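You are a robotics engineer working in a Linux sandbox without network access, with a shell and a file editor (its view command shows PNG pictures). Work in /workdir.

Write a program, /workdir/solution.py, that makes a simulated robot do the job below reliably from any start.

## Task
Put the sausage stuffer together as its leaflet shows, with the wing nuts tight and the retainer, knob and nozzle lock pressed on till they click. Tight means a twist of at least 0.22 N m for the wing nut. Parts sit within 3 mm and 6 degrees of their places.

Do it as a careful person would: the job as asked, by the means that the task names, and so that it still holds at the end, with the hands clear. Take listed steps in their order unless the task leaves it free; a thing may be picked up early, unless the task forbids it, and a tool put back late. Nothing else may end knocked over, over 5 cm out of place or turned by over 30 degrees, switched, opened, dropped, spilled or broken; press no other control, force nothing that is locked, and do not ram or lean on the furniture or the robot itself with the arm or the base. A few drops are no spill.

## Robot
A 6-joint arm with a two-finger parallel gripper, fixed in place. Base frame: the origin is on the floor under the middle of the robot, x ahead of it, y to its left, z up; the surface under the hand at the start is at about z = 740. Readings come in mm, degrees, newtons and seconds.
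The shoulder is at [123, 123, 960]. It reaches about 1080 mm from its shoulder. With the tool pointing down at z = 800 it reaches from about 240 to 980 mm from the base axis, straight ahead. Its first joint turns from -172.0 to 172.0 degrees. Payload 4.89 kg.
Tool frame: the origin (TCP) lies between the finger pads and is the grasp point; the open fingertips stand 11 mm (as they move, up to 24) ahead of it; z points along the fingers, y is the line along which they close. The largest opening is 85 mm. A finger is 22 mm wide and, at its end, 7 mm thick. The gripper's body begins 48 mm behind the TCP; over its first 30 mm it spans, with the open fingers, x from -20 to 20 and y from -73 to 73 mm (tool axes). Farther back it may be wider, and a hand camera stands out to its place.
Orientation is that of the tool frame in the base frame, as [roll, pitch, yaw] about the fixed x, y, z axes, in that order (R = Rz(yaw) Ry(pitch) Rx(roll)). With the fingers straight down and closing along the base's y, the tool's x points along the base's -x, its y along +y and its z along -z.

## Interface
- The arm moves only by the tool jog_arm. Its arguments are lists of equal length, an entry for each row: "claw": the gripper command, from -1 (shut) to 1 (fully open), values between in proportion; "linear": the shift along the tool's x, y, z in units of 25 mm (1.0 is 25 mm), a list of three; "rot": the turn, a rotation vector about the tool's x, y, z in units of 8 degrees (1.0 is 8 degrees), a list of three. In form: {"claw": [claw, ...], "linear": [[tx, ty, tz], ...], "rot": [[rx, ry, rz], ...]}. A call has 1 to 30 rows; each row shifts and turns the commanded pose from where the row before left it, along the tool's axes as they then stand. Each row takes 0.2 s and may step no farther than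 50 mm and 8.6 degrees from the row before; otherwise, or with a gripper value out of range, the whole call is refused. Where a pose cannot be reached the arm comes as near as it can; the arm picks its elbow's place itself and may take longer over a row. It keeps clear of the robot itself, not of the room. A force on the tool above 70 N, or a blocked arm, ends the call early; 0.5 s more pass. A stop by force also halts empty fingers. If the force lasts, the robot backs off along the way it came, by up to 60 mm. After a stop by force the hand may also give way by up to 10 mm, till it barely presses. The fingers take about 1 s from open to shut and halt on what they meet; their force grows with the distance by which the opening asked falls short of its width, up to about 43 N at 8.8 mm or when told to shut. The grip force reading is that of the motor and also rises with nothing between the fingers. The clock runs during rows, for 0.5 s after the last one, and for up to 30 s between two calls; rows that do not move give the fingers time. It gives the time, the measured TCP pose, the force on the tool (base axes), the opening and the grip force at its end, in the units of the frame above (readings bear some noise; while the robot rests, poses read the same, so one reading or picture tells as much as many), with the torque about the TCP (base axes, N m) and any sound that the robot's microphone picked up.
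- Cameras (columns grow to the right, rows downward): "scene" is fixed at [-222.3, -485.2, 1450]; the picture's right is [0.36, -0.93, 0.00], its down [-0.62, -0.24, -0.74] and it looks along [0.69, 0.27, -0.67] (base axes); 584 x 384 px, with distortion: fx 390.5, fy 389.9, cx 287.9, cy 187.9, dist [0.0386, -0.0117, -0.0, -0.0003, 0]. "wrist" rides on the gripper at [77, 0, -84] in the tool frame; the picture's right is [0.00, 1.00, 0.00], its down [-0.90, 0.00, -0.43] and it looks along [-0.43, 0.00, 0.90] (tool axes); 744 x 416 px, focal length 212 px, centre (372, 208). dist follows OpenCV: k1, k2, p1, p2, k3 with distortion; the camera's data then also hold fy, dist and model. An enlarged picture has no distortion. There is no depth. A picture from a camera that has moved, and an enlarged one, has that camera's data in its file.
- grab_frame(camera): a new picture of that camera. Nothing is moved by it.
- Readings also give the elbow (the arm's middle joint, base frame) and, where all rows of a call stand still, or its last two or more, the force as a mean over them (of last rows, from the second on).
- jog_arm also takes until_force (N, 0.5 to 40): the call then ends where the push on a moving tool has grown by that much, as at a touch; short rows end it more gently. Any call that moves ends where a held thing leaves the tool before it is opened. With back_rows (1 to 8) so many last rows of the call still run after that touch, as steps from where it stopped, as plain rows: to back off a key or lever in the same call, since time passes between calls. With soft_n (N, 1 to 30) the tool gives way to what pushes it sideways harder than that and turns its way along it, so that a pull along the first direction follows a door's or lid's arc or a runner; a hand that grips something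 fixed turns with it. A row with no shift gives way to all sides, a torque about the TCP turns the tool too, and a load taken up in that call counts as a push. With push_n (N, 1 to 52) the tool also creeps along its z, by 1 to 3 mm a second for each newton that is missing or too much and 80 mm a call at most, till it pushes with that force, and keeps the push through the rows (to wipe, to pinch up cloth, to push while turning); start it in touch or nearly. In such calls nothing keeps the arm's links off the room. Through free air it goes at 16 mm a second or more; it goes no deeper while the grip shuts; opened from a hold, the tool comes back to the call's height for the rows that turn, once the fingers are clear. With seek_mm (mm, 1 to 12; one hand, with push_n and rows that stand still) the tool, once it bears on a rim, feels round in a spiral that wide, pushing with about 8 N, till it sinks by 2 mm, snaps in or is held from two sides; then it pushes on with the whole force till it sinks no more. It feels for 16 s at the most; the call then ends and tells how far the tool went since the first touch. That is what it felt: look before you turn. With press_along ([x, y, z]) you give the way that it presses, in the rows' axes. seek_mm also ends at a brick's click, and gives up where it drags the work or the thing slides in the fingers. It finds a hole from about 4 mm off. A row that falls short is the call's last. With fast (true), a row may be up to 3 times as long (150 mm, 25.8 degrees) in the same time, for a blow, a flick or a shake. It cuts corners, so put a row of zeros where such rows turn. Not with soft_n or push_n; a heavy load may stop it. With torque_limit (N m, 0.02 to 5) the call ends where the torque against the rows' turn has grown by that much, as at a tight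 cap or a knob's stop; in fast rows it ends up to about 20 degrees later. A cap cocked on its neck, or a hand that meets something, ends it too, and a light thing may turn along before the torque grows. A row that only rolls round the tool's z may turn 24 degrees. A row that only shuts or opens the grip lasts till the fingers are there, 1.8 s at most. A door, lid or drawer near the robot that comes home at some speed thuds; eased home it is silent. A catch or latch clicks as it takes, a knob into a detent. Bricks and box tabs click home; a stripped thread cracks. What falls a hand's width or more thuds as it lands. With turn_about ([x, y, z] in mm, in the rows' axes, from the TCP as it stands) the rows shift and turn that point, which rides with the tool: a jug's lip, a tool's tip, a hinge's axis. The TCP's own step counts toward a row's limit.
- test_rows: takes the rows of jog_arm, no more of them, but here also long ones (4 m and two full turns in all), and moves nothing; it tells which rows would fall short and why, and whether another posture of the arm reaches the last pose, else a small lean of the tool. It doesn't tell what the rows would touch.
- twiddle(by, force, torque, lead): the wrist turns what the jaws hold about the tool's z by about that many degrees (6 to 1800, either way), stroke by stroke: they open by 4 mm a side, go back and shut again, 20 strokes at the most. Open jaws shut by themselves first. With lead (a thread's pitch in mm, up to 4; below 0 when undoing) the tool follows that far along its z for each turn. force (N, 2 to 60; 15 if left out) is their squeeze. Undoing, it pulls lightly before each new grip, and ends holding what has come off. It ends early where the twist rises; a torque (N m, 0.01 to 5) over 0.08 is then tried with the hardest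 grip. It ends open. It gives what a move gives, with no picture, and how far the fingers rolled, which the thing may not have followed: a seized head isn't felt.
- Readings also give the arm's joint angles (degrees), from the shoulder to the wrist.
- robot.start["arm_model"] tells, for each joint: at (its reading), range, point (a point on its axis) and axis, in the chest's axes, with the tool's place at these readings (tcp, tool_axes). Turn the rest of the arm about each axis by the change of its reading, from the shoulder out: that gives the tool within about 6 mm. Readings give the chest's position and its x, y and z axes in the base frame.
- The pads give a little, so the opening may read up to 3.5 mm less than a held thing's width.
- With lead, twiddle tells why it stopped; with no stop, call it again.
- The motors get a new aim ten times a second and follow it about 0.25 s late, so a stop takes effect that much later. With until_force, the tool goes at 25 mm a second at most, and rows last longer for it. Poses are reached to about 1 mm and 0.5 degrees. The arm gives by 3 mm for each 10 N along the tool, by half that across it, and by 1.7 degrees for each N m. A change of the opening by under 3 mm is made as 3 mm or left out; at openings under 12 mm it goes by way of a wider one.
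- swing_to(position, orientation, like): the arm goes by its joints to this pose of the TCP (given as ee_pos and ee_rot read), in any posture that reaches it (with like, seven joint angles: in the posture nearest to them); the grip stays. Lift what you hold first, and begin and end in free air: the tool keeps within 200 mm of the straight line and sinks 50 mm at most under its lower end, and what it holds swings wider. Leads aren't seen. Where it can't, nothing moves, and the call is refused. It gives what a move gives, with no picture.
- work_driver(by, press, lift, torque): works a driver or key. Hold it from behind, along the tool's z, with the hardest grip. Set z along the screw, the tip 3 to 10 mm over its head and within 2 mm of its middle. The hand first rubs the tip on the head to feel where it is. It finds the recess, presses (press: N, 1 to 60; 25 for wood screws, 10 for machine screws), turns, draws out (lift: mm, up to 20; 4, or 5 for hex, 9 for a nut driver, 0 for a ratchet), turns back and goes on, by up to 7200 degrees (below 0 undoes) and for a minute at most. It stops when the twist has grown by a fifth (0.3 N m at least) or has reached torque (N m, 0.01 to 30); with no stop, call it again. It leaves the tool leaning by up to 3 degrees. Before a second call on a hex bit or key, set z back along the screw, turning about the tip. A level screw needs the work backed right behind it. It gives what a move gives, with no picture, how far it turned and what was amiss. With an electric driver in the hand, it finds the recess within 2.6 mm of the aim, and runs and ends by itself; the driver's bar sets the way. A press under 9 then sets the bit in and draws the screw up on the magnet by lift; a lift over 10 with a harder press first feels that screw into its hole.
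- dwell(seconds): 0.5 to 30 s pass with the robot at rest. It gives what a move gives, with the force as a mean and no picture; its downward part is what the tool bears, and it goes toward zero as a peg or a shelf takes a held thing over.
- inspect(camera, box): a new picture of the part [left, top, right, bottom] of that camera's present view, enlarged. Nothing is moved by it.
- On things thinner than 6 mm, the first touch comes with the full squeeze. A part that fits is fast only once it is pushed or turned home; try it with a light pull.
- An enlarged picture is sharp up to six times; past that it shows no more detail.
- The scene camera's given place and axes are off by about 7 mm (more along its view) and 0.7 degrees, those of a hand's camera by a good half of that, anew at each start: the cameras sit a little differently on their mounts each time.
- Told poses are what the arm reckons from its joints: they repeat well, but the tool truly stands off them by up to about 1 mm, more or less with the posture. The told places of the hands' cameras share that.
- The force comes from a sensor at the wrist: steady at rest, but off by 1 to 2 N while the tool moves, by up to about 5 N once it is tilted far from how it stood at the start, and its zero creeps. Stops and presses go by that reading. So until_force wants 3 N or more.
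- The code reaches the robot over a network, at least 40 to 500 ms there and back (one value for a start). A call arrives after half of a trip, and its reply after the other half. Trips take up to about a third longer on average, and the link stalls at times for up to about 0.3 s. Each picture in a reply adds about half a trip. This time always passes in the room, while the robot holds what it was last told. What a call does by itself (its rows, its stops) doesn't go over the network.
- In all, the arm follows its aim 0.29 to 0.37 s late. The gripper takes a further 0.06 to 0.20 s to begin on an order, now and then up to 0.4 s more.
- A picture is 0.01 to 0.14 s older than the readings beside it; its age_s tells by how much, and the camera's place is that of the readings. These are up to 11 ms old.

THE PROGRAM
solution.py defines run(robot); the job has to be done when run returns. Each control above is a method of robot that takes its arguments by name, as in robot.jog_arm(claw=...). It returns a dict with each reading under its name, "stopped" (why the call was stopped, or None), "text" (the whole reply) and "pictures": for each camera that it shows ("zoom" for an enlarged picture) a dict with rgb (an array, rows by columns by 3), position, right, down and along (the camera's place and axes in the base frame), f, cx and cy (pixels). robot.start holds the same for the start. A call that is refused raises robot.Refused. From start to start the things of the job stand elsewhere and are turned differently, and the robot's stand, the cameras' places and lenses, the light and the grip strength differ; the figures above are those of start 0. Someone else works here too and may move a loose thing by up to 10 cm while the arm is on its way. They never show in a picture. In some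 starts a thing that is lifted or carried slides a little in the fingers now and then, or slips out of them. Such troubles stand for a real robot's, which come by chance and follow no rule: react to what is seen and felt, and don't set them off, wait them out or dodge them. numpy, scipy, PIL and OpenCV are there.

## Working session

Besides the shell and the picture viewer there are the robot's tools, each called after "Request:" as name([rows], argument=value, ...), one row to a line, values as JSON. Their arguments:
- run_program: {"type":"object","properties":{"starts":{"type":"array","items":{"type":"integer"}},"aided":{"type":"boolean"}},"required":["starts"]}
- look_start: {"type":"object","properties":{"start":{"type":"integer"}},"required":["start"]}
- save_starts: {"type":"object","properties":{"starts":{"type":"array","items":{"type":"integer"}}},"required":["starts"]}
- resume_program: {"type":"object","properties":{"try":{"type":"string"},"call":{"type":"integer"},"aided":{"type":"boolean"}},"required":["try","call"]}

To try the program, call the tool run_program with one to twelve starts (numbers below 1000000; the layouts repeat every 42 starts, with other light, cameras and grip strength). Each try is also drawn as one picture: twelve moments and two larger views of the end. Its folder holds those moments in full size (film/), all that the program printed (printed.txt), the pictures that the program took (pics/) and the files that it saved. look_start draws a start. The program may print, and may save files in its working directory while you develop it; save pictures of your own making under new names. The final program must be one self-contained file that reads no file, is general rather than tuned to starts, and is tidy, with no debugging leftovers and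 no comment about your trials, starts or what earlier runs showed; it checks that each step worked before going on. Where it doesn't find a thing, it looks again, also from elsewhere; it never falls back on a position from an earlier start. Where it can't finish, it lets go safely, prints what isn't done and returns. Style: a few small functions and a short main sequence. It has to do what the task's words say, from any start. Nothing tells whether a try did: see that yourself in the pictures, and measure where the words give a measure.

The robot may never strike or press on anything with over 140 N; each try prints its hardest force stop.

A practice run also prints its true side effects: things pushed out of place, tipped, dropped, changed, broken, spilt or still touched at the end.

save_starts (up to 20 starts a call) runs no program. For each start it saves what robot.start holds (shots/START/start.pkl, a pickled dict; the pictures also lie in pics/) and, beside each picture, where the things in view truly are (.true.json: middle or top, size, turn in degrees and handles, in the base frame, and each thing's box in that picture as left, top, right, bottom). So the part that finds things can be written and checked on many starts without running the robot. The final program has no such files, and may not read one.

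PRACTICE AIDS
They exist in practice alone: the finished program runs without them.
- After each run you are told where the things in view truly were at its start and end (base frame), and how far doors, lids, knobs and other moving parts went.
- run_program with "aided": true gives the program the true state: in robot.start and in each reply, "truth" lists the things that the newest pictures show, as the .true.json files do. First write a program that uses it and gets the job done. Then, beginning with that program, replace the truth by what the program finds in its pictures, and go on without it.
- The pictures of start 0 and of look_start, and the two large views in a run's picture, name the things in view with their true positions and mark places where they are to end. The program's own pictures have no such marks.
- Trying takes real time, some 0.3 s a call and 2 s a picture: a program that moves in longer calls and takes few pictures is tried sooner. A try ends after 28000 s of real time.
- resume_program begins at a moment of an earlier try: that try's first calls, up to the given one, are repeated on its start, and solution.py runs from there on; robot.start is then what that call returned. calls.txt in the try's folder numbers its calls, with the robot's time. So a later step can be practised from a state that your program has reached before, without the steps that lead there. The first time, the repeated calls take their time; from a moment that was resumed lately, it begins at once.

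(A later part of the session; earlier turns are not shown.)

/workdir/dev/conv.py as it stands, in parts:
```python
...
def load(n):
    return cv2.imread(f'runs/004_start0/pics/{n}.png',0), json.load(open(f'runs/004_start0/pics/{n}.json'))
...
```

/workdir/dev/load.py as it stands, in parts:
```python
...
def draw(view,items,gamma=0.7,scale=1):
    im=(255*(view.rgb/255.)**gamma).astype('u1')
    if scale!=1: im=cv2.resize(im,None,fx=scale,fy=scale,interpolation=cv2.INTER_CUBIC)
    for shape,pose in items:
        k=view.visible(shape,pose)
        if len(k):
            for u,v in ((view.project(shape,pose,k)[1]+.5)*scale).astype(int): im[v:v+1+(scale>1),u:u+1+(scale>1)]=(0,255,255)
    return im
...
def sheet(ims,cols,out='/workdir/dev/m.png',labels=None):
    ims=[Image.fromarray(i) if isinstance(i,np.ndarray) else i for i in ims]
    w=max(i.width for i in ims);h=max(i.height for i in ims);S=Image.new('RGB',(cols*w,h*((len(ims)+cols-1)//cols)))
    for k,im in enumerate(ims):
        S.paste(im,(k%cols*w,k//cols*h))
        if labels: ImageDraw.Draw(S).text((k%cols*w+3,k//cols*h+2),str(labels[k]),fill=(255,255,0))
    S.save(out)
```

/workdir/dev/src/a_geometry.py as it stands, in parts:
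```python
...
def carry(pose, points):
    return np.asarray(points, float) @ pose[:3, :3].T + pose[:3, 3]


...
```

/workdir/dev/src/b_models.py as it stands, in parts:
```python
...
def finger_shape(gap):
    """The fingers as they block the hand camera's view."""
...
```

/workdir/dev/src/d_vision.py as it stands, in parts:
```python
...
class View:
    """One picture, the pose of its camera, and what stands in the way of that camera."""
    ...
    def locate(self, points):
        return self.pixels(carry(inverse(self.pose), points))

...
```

```bash
cd /workdir/dev; cat dims3.py; cat /workdir/shots/0/pics/000_scene.true.json | head -c 2500
```

```text
from dims import *
LL=pickle.load(open('runs/005_start0/log.pkl','rb'));he=[-1.22,-3.98,-3.23,-0.2,0.07,-0.22]
def cup(counts,R,H,bore,fl,dr,bw,bh,by,sy,ly,sw,lw,py,pr,ph):
    return Shape(Tube(R,0,fl),Tube(R,fl,H,bore),Block((-bw,bw),(by,-20),(0,bh)),*[k for s in(1,-1) for k in(Block((s*sw,s*bw),(ly,by),(0,bh)),Block((s*lw,s*bw),(ly,sy),(0,bh)))],Tube(pr,bh,ph,at=(0,py),bevel=(.7,.7)),marks=[Mark(dr,(0,0,fl))],step=1.5,counts=counts)
def ring(counts,R,H,bore): return Shape(Tube(R,0,H,bore),step=1.5,counts=counts)
def ret(counts,R,H,bore,b): return Shape(Tube(R,0,H,bore,bevel=(b,b)),step=1.5,counts=counts)
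def head(counts,w,l,H,r0,r1,px): return Shape(Block((-w,w),(-l,l),(0,H)),marks=[Mark(r0,(0,0,H)),Mark(r1,(px,0,H)),Mark(r1,(-px,0,H))],counts=counts)
def plunger(counts,R,h,r2,h2,r3): return Shape(Tube(R,0,h),Tube(r2,h,h2),Tube(r3,h2,178),step=1.5,counts=counts)
def knob(counts,r,h,R,H,w,b): return Shape(Tube(r,0,h),Tube(R,h,H,bevel=(w,b)),step=1.5,counts=counts)
def noz(counts,R,h,r,H,bore): return Shape(Tube(R,0,h),Tube(r,h,H,bore),step=1.5,counts=counts)
def bush(counts,r,h,R,H,bore): return Shape(Tube(r,0,h,bore),Tube(R,h,H,bore),step=1.5,counts=counts)
def lock(counts,w,l,H,r,hy): return Shape(Block((-w,w),(-l,l),(0,H)),marks=[Mark(r,(0,hy,H))],step=1.5,counts=counts)
def nut(counts,R,h,bore,x0,x1,t,z0,z1): return Shape(Tube(R,0,h,bore),*[Block((s*x0,s*x1),(-t,t),(z0,z1),1.5) for s in(1,-1)],step=1,counts=counts)
def Tz(p,yaw=0): return frame(p,turn([0,0,yaw]))
XY=[0,1];XYZ=[0,1,2]
cy=np.array([748,-74,750])+turn([0,0,-136])@[0,14.5,0]
def lying(c,yaw,tilt,off): R=turn([0,0,yaw])@turn([tilt,0,0]);return frame(np.array(c)-R@[0,0,off],R)
J=dict(cup=(cup,dict(R=29.5,H=48,bore=27,fl=33,dr=11.3,bw=19,bh=34,by=-50,sy=-55,ly=-58.5,sw=16,lw=11,py=-42.5,pr=3,ph=44),Tz(cy,-136),[0,1,5]),
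 gasket=(ring,dict(R=26,H=5,bore=17),Tz([785,117,758]),XYZ),seal=(ring,dict(R=23,H=6,bore=14.5),Tz([724,58,758]),XYZ),
 ret=(ret,dict(R=22,H=11,bore=6.5,b=1.5),Tz([679,14,750]),XYZ),head=(head,dict(w=78,l=24,H=12,r0=10,r1=4.6,px=62),Tz([838,32,750],37),[0,1,2,5]),
 barrel=(ring,dict(R=26,H=120,bore=24),Tz([885,-28,750]),XYZ),plunger=(plunger,dict(R=23,h=7,r2=13.5,h2=13,r3=6),Tz([827,-154,750]),XYZ),
 knob=(knob,dict(r=11,h=17,R=21,H=37,w=6.5,b=7),Tz([493,-496,750]),XYZ),wide=(noz,dict(R=15,h=3,r=10,H=85,bore=8),Tz([445,-457,750]),XYZ),
 thin=(noz,dict(R=15,h=3,r=6.5,H=65,bore=4.5),Tz([396,-359,750]),XYZ),washer=(ring,dict(R=12,H=3,bore=4.8),Tz([367,-282,758]),XYZ),
 bush=(bush,dict(r=9.5,h=10,R=15,H=21,bore=6.8),Tz([363,-566,750]),XYZ),lock=(lock,dict(w=19,l=12.5,H=16,r=3.3,hy=3),Tz([290,-371,750],57),[0,1,2,5]),
 nut2=(nut,dict(R=8.5,h=12,bore=4.2,x0=6.5,x1=19,t=2.5,z0=4,z1=21),lying([363,-425,758.5],49,90,10.5),range(6)),
 steel=(noz,dict(R=15,h=3,r=8,H=75,bore=6.5),frame([168,-470,752],turn([0,0,-146])@turn([95,0,0]))@frame([0,0,-37.5]),range(5)))
ims=[]
for n in sys.argv[1:] or J:
    make,d,T,free=J[n];V=views([l for l in LL if l['tag']==n],'ee');print(n)
    if n=='steel':
        V=V[:2];best=None
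        for yaw in range(-180,180,6):
            P=frame([168,-470,752],turn([0,0,yaw])@turn([95,0,0]))@frame([0,0,-37.5]);S=make(None,**d);sc=0
            for v in V:
                v.pose=v.told@tw(he);k=v.visible(S,P);q,uv,nn=v.project(S,P,k);sc+=v.search(uv,nn,6)[1].sum()
            if best is None or sc>best[0]:best=sc,P
        T=best[1]
    S,T,_,d=fitdims(V,make,d,T,he,False,[10,6],free,prior=100)
    S,T,_,d=fitdims(V,make,d,T,he,False,[6,4,3,2,2],free)
    for v in V[1:]:
        im=draw(v,[(S,T)],scale=2);k=v.visible(S,T);uv=v.project(S,T,k)[1]*2;c=(uv.min(0)+uv.max(0))/2;r=(uv.max(0)-uv.min(0)).max()*.55
        ims.append(Image.fromarray(im).crop((c[0]-r,c[1]-r,c[0]+r,c[1]+r)).resize((300,300),Image.LANCZOS).rotate(180))
S=Image.new('RGB',(1800,300*((len(ims)+5)//6)))
for k,im in enumerate(ims):S.paste(im,(k%6*300,k//6*300))
S.save('dev/m.png')
{"time_s": 0.0, "things": [{"name": "outlet cup", "centre": [748.0, -74.0, 774.0], "size": [59.0, 88.0, 48.0], "yaw": -136.0, "tilt": 0, "foot_top_z": [750.0, 798.0], "box": [260, 112, 288, 137]}, {"name": "gasket", "centre": [785.0, 117.0, 760.0], "size": [52.0, 52.0, 5.0], "yaw": -136.0, "tilt": 0, "foot_top_z": [758.0, 763.0], "box": [219, 107, 235, 116]}, {"name": "plunger", "centre": [827.0, -154.0, 839.0], "size": [46.0, 46.0, 178.0], "yaw": -136.0, "tilt": 0, "foot_top_z": [750.0, 928.0], "box": [299, 71, 313, 127]}, {"name": "piston seal", "centre": [724.0, 58.0, 761.0], "size": [46.0, 46.0, 6.0], "yaw": -136.0, "tilt": 0, "foot_top_z": [758.0, 764.0], "box": [227, 119, 242, 128]}, {"name": "barrel", "centre": [885.0, -28.0, 810.0], "size": [52.0, 52.0, 120.0], "yaw": -135.0, "tilt": 0, "foot_top_z": [750.0, 870.0], "box": [269, 74, 285, 112]}, {"name": "cross head", "centre": [838.0, 32.0, 756.0], "size":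 [156.0, 48.0, 12.0], "yaw": 37.0, "tilt": 0, "foot_top_z": [750.0, 762.0], "box": [245, 96, 268, 124]}, {"name": "guide bush", "centre": [363.0, -566.0, 760.0], "size": [30.0, 30.0, 21.0], "yaw": -63.0, "tilt": 0, "foot_top_z": [750.0, 771.0], "box": [411, 256, 426, 271]}, {"name": "washer", "centre": [367.0, -282.0, 759.0], "size": [24.0, 24.0, 3.0], "yaw": -137.0, "tilt": 0, "foot_top_z": [758.0, 761.0], "box": [290, 224, 300, 232]}, {"name": "washer", "centre": [316.0, -330.0, 759.0], "size": [24.0, 24.0, 3.0], "yaw": -137.0, "tilt": 0, "foot_top_z": [758.0, 761.0], "box": [302, 245, 313, 254]}, {"name": "steel nozzle", "centre": [168.0, -470.0, 752.0], "size": [30.0, 75.0, 30.0], "yaw": 50.0, "tilt": 103, "foot_top_z": [730.0, 773.0], "box": [332, 319, 374, 339]}, {"name": "wide nozzle", "centre": [445.0, -457.0, 792.0], "size": [30.0, 30.0, 85.0], "yaw": 70.0, "tilt": 0, "foot_top_z": [750.0, 835.0], "box": [368, 199, 384, 232]}, {"name": "thin nozzle", "centre": [396.0, -359.0, 782.0], "size": [30.0, 30.0, 65.0], "yaw": -142.0, "tilt": 0, "foot_top_z": [750.0, 815.0], "box": [323, 210, 335, 235]}, {"name": "retainer disc", "centre": [679.0, 14.0, 755.0], "size": [44.0, 44.0, 11.0], "yaw": -120.0, "tilt": 0, "foot_top_z": [750.0, 761.0], "box": [234, 130, 248, 140]}, {"name": "wing nut", "centre": [553.0, -442.0, 758.0], "size": [38.0, 17.0, 21.0], "yaw": -94.0, "tilt": 90, "foot_top_z": [750.0, 767.0], "box": [370, 190, 386, 200]}, {"name": "wing nut", "centre": [363.0, -425.0, 758.0], "size": [38.0, 17.0, 21.0], "yaw": 49.0, "tilt": 90, "f
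```

View /workdir/start0/pics/000_scene.png

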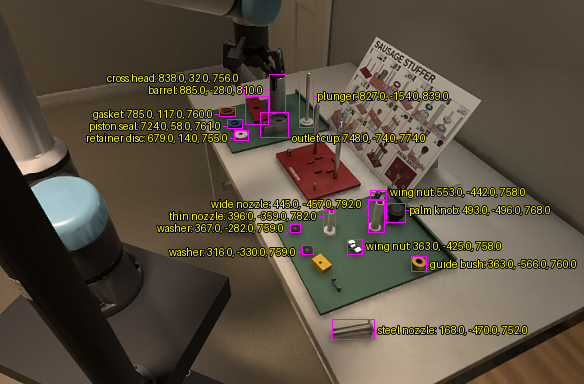

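```bash
cd /workdir/dev; cat > sv.py <<'EOF'
exec(open('/workdir/dev/load.py').read())
def loadsv(i,run='007'):
    d=pickle.load(open(f'/workdir/runs/{run}_start{i}/log.pkl','rb'))
    V=[(tag,View(pic,tool,d['mount'],[(finger_shape(gap),tool)])) for tag,pic,tool,gap in d['log']]
    return d['base'],V,d
def ortho(v,base,x0,x1,y0,y1,z,s=1.5,grid=50):
    xs,ys=np.meshgrid(np.arange(x0,x1,1/s),np.arange(y1,y0,-1/s))
    P=carry(base,np.stack([xs,ys,0*xs],-1));P[...,2]=z
    uv=v.locate(P).astype('f4')
    im=cv2.remap(v.rgb,uv,None,cv2.INTER_CUBIC)
    im=Image.fromarray((255*(im/255.)**.7).astype('u1'));d=ImageDraw.Draw(im)
    for a in range(-600,601,grid):
        for b in range(-600,601,grid):
            x,y=(a-x0)*s,(y1-b)*s
            d.line([x-2,y,x+2,y],fill=(0,255,255));d.line([x,y-2,x,y+2],fill=(0,255,255))
        d.text(((a-x0)*s,0),str(a),fill=(255,255,0));d.text((0,(y1-a)*s),str(a),fill=(255,255,0))
    return im
if __name__=='__main__':
    base,V,d=loadsv(int(sys.argv[1]))
    S=[v for t,v in V if t=='survey']
    sheet([Image.fromarray(draw(v,[])).rotate(180) for v in S],2)
EOF
python sv.py 0
```

```text
(no output)
```

View /workdir/dev/m.png

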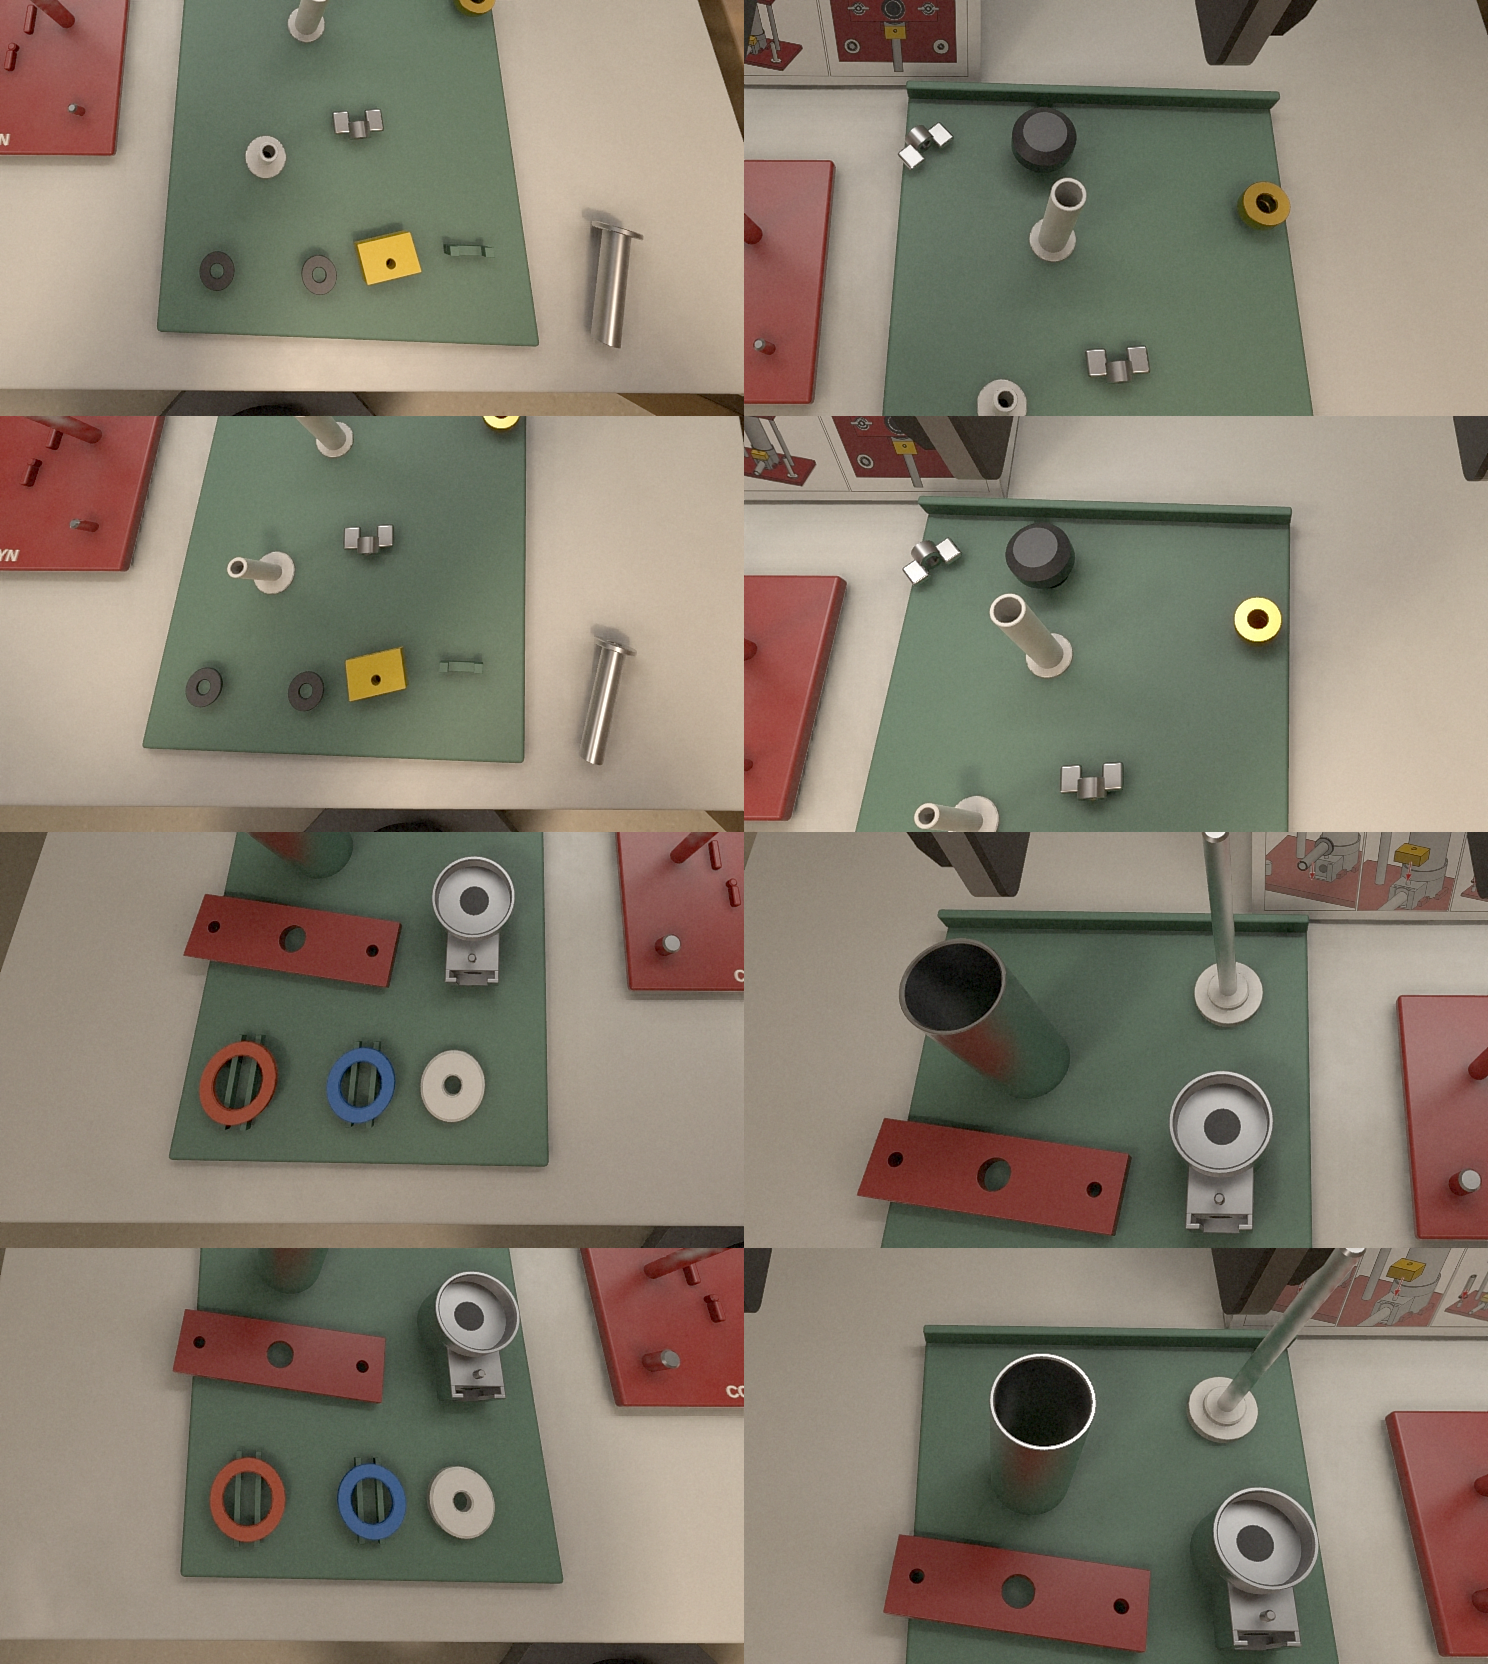

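```bash
cd /workdir/dev; cat > t4.py <<'EOF'
exec(open('/workdir/dev/sv.py').read().split("if __name__")[0])
ims=[];lab=[]
for i in map(int,sys.argv[1:]):
    base,V,d=loadsv(i)
    S=[v for t,v in V if t=='survey']
    row=[]
    for k,(x0,x1) in ((6,(-520,-100)),(2,(100,520))):
        if len(S)<8: k=min(k,len(S)-2)
        a=np.array(ortho(S[k],base,x0,x1,-270,130,750,1.15));b=np.array(ortho(S[k+1],base,x0,x1,-270,130,750,1.15))
        cut=int((130+70)*1.15);a[:cut]=b[:cut];ims.append(a);lab.append(f'   start {i} n={len(S)}')
sheet(ims,4,labels=lab)
EOF
python t4.py 2 3 4 5 7 8
```

```text
(no output)
```

View /workdir/dev/m.png

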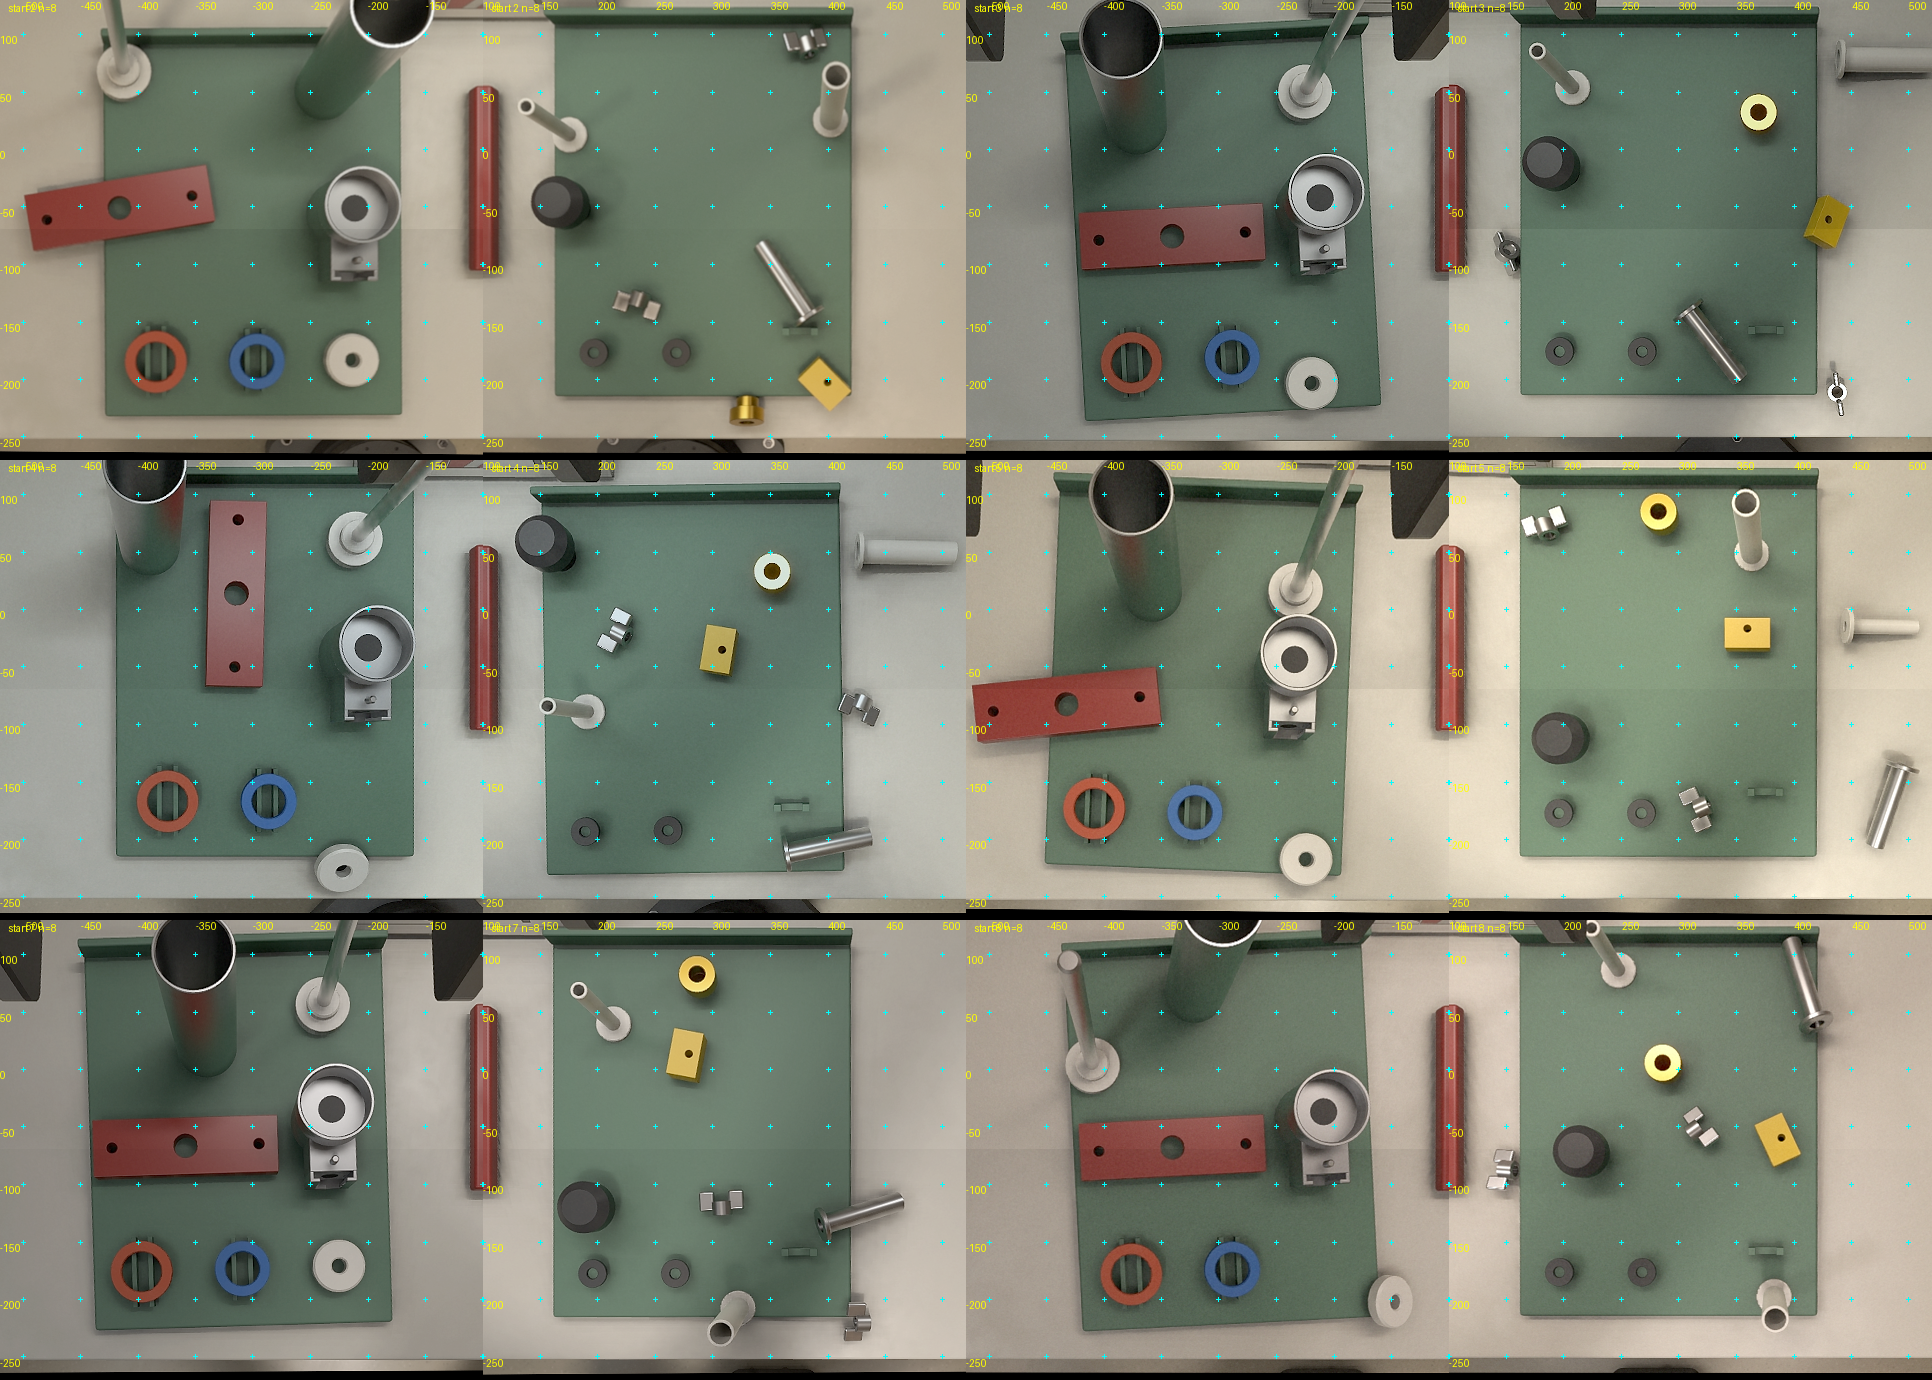

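```bash
cd /workdir/dev; python t4.py 9 10 11 13 17 0
```

```text
(no output)
```

View /workdir/dev/m.png

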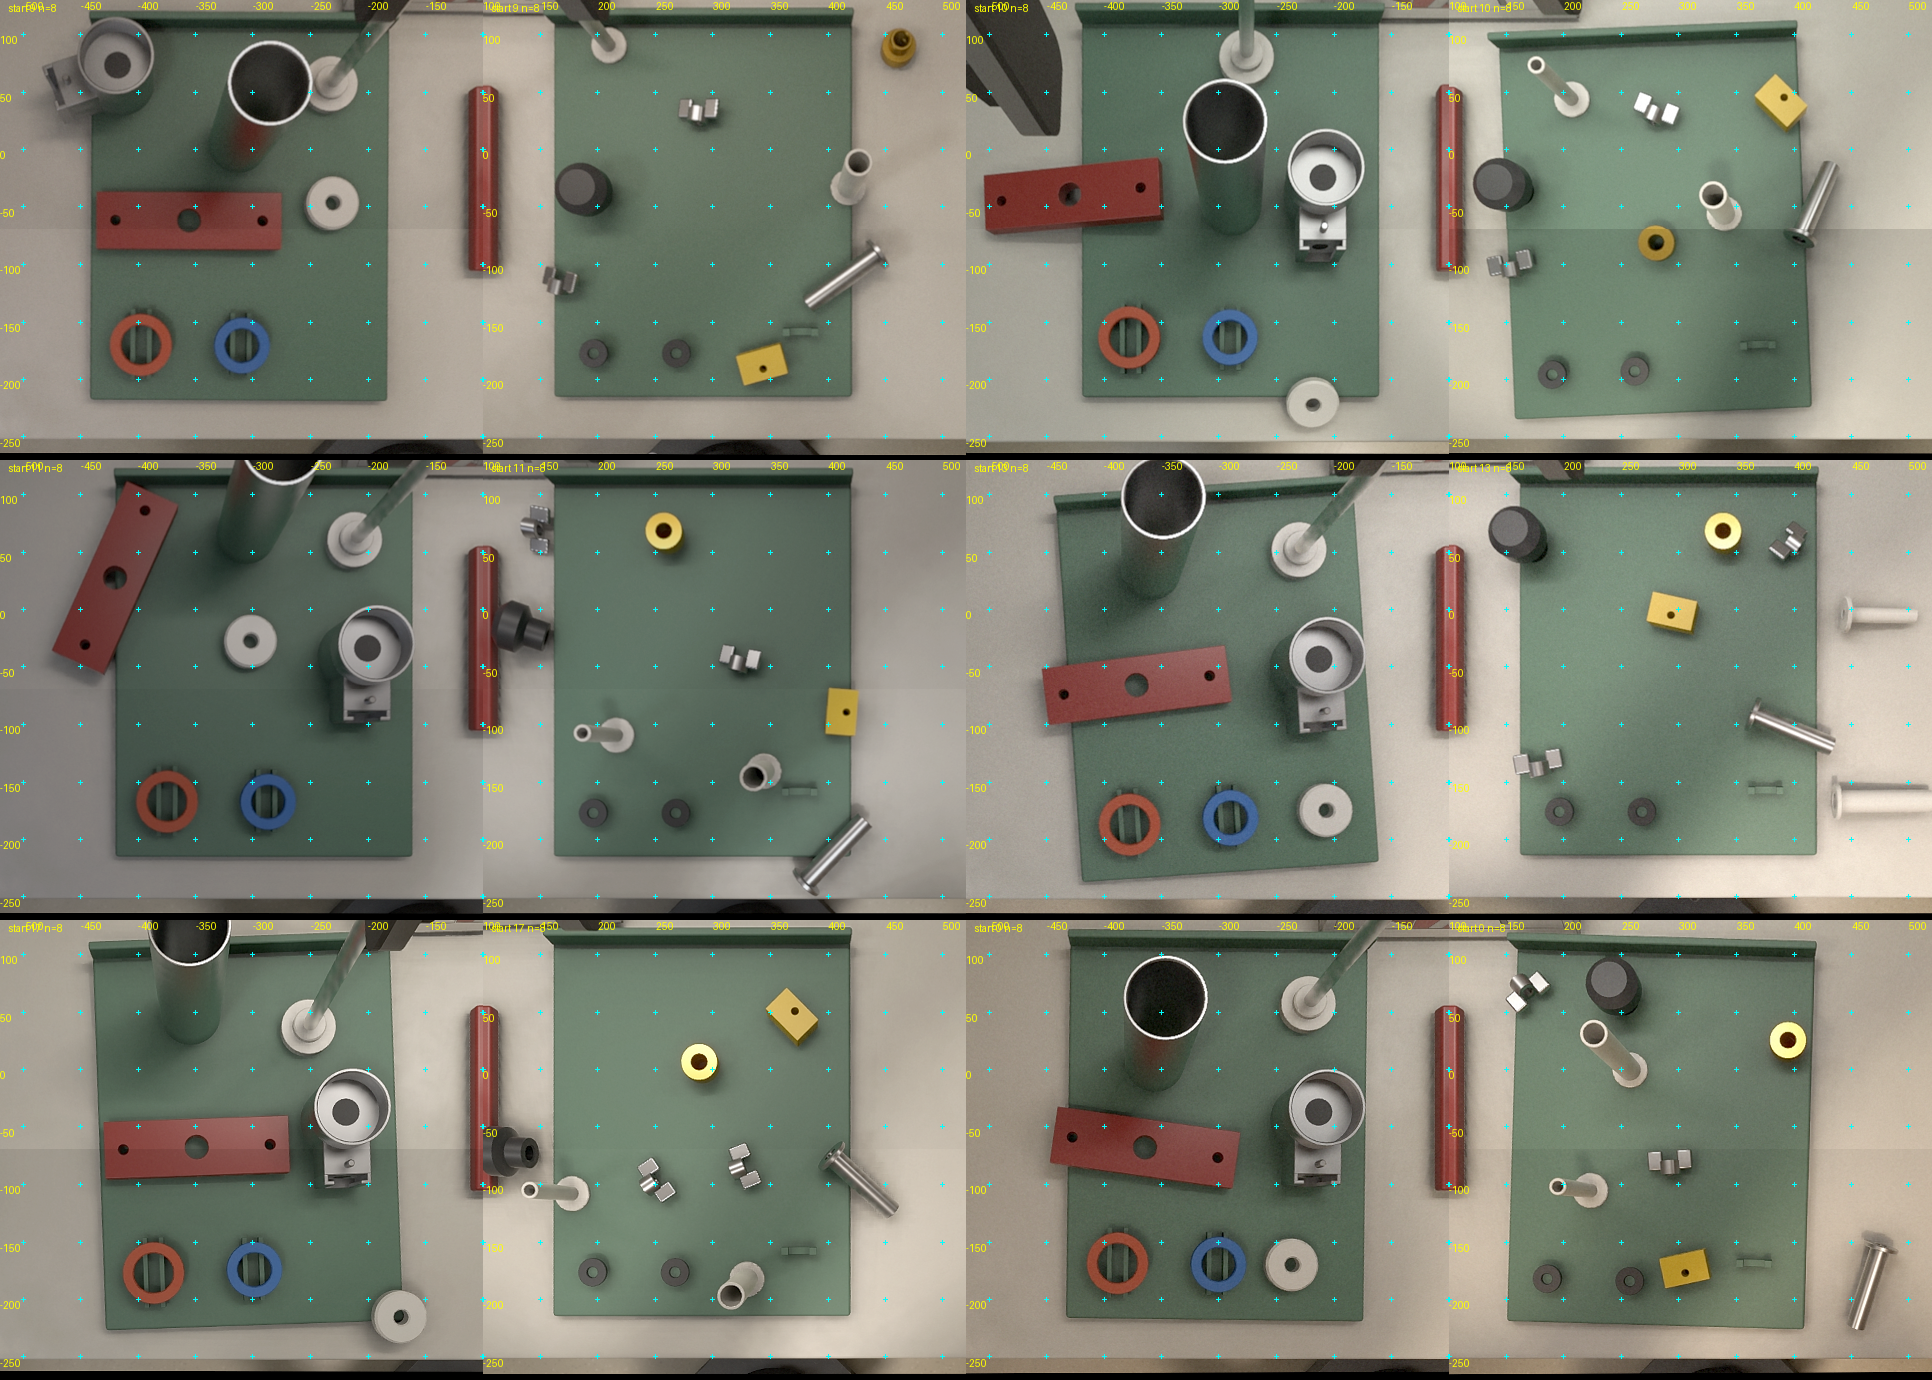

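```bash
cd /workdir/dev; cat > t5.py <<'EOF'
exec(open('/workdir/dev/load.py').read())
L=pickle.load(open('/workdir/runs/005_start0/log.pkl','rb'))
print([l['tag'] for l in L])
ims=[];lab=[]
for l in L:
    if l['tag'] in ('nut1','nut2','nut','knob','lock','steel'):
        im=(255*(l['pic']['rgb']/255.)**.7).astype('u1')[::-1,::-1]
        ims.append(im[:,130:614]);lab.append(l['tag'])
sheet(ims,4,labels=lab)
d=pickle.load(open('/workdir/shots/0/start.pkl','rb'));print(d['arm_model']['range'])
EOF
python t5.py
```

```text
['base', 'base', 'base', 'base', 'base', 'base', 'base', 'base', 'base', 'base', 'base', 'base', 'base', 'base', 'cup', 'cup', 'cup', 'gasket', 'gasket', 'gasket', 'seal', 'seal', 'seal', 'ret', 'ret', 'ret', 'head', 'head', 'head', 'barrel', 'barrel', 'barrel', 'plunger', 'plunger', 'plunger', 'knob', 'knob', 'knob', 'nut1', 'nut1', 'nut1', 'wide', 'wide', 'wide', 'thin', 'thin', 'thin', 'washer', 'washer', 'washer', 'nut2', 'nut2', 'nut2', 'bush', 'bush', 'bush', 'lock', 'lock', 'lock', 'steel', 'steel', 'steel']
[[-170.0, 170.0], [-95.0, 112.0], [0.0, 0.0], [2.0, 164.0], [-66.0, 273.0], [-170.0, 170.0], [-175.0, 175.0]]
```

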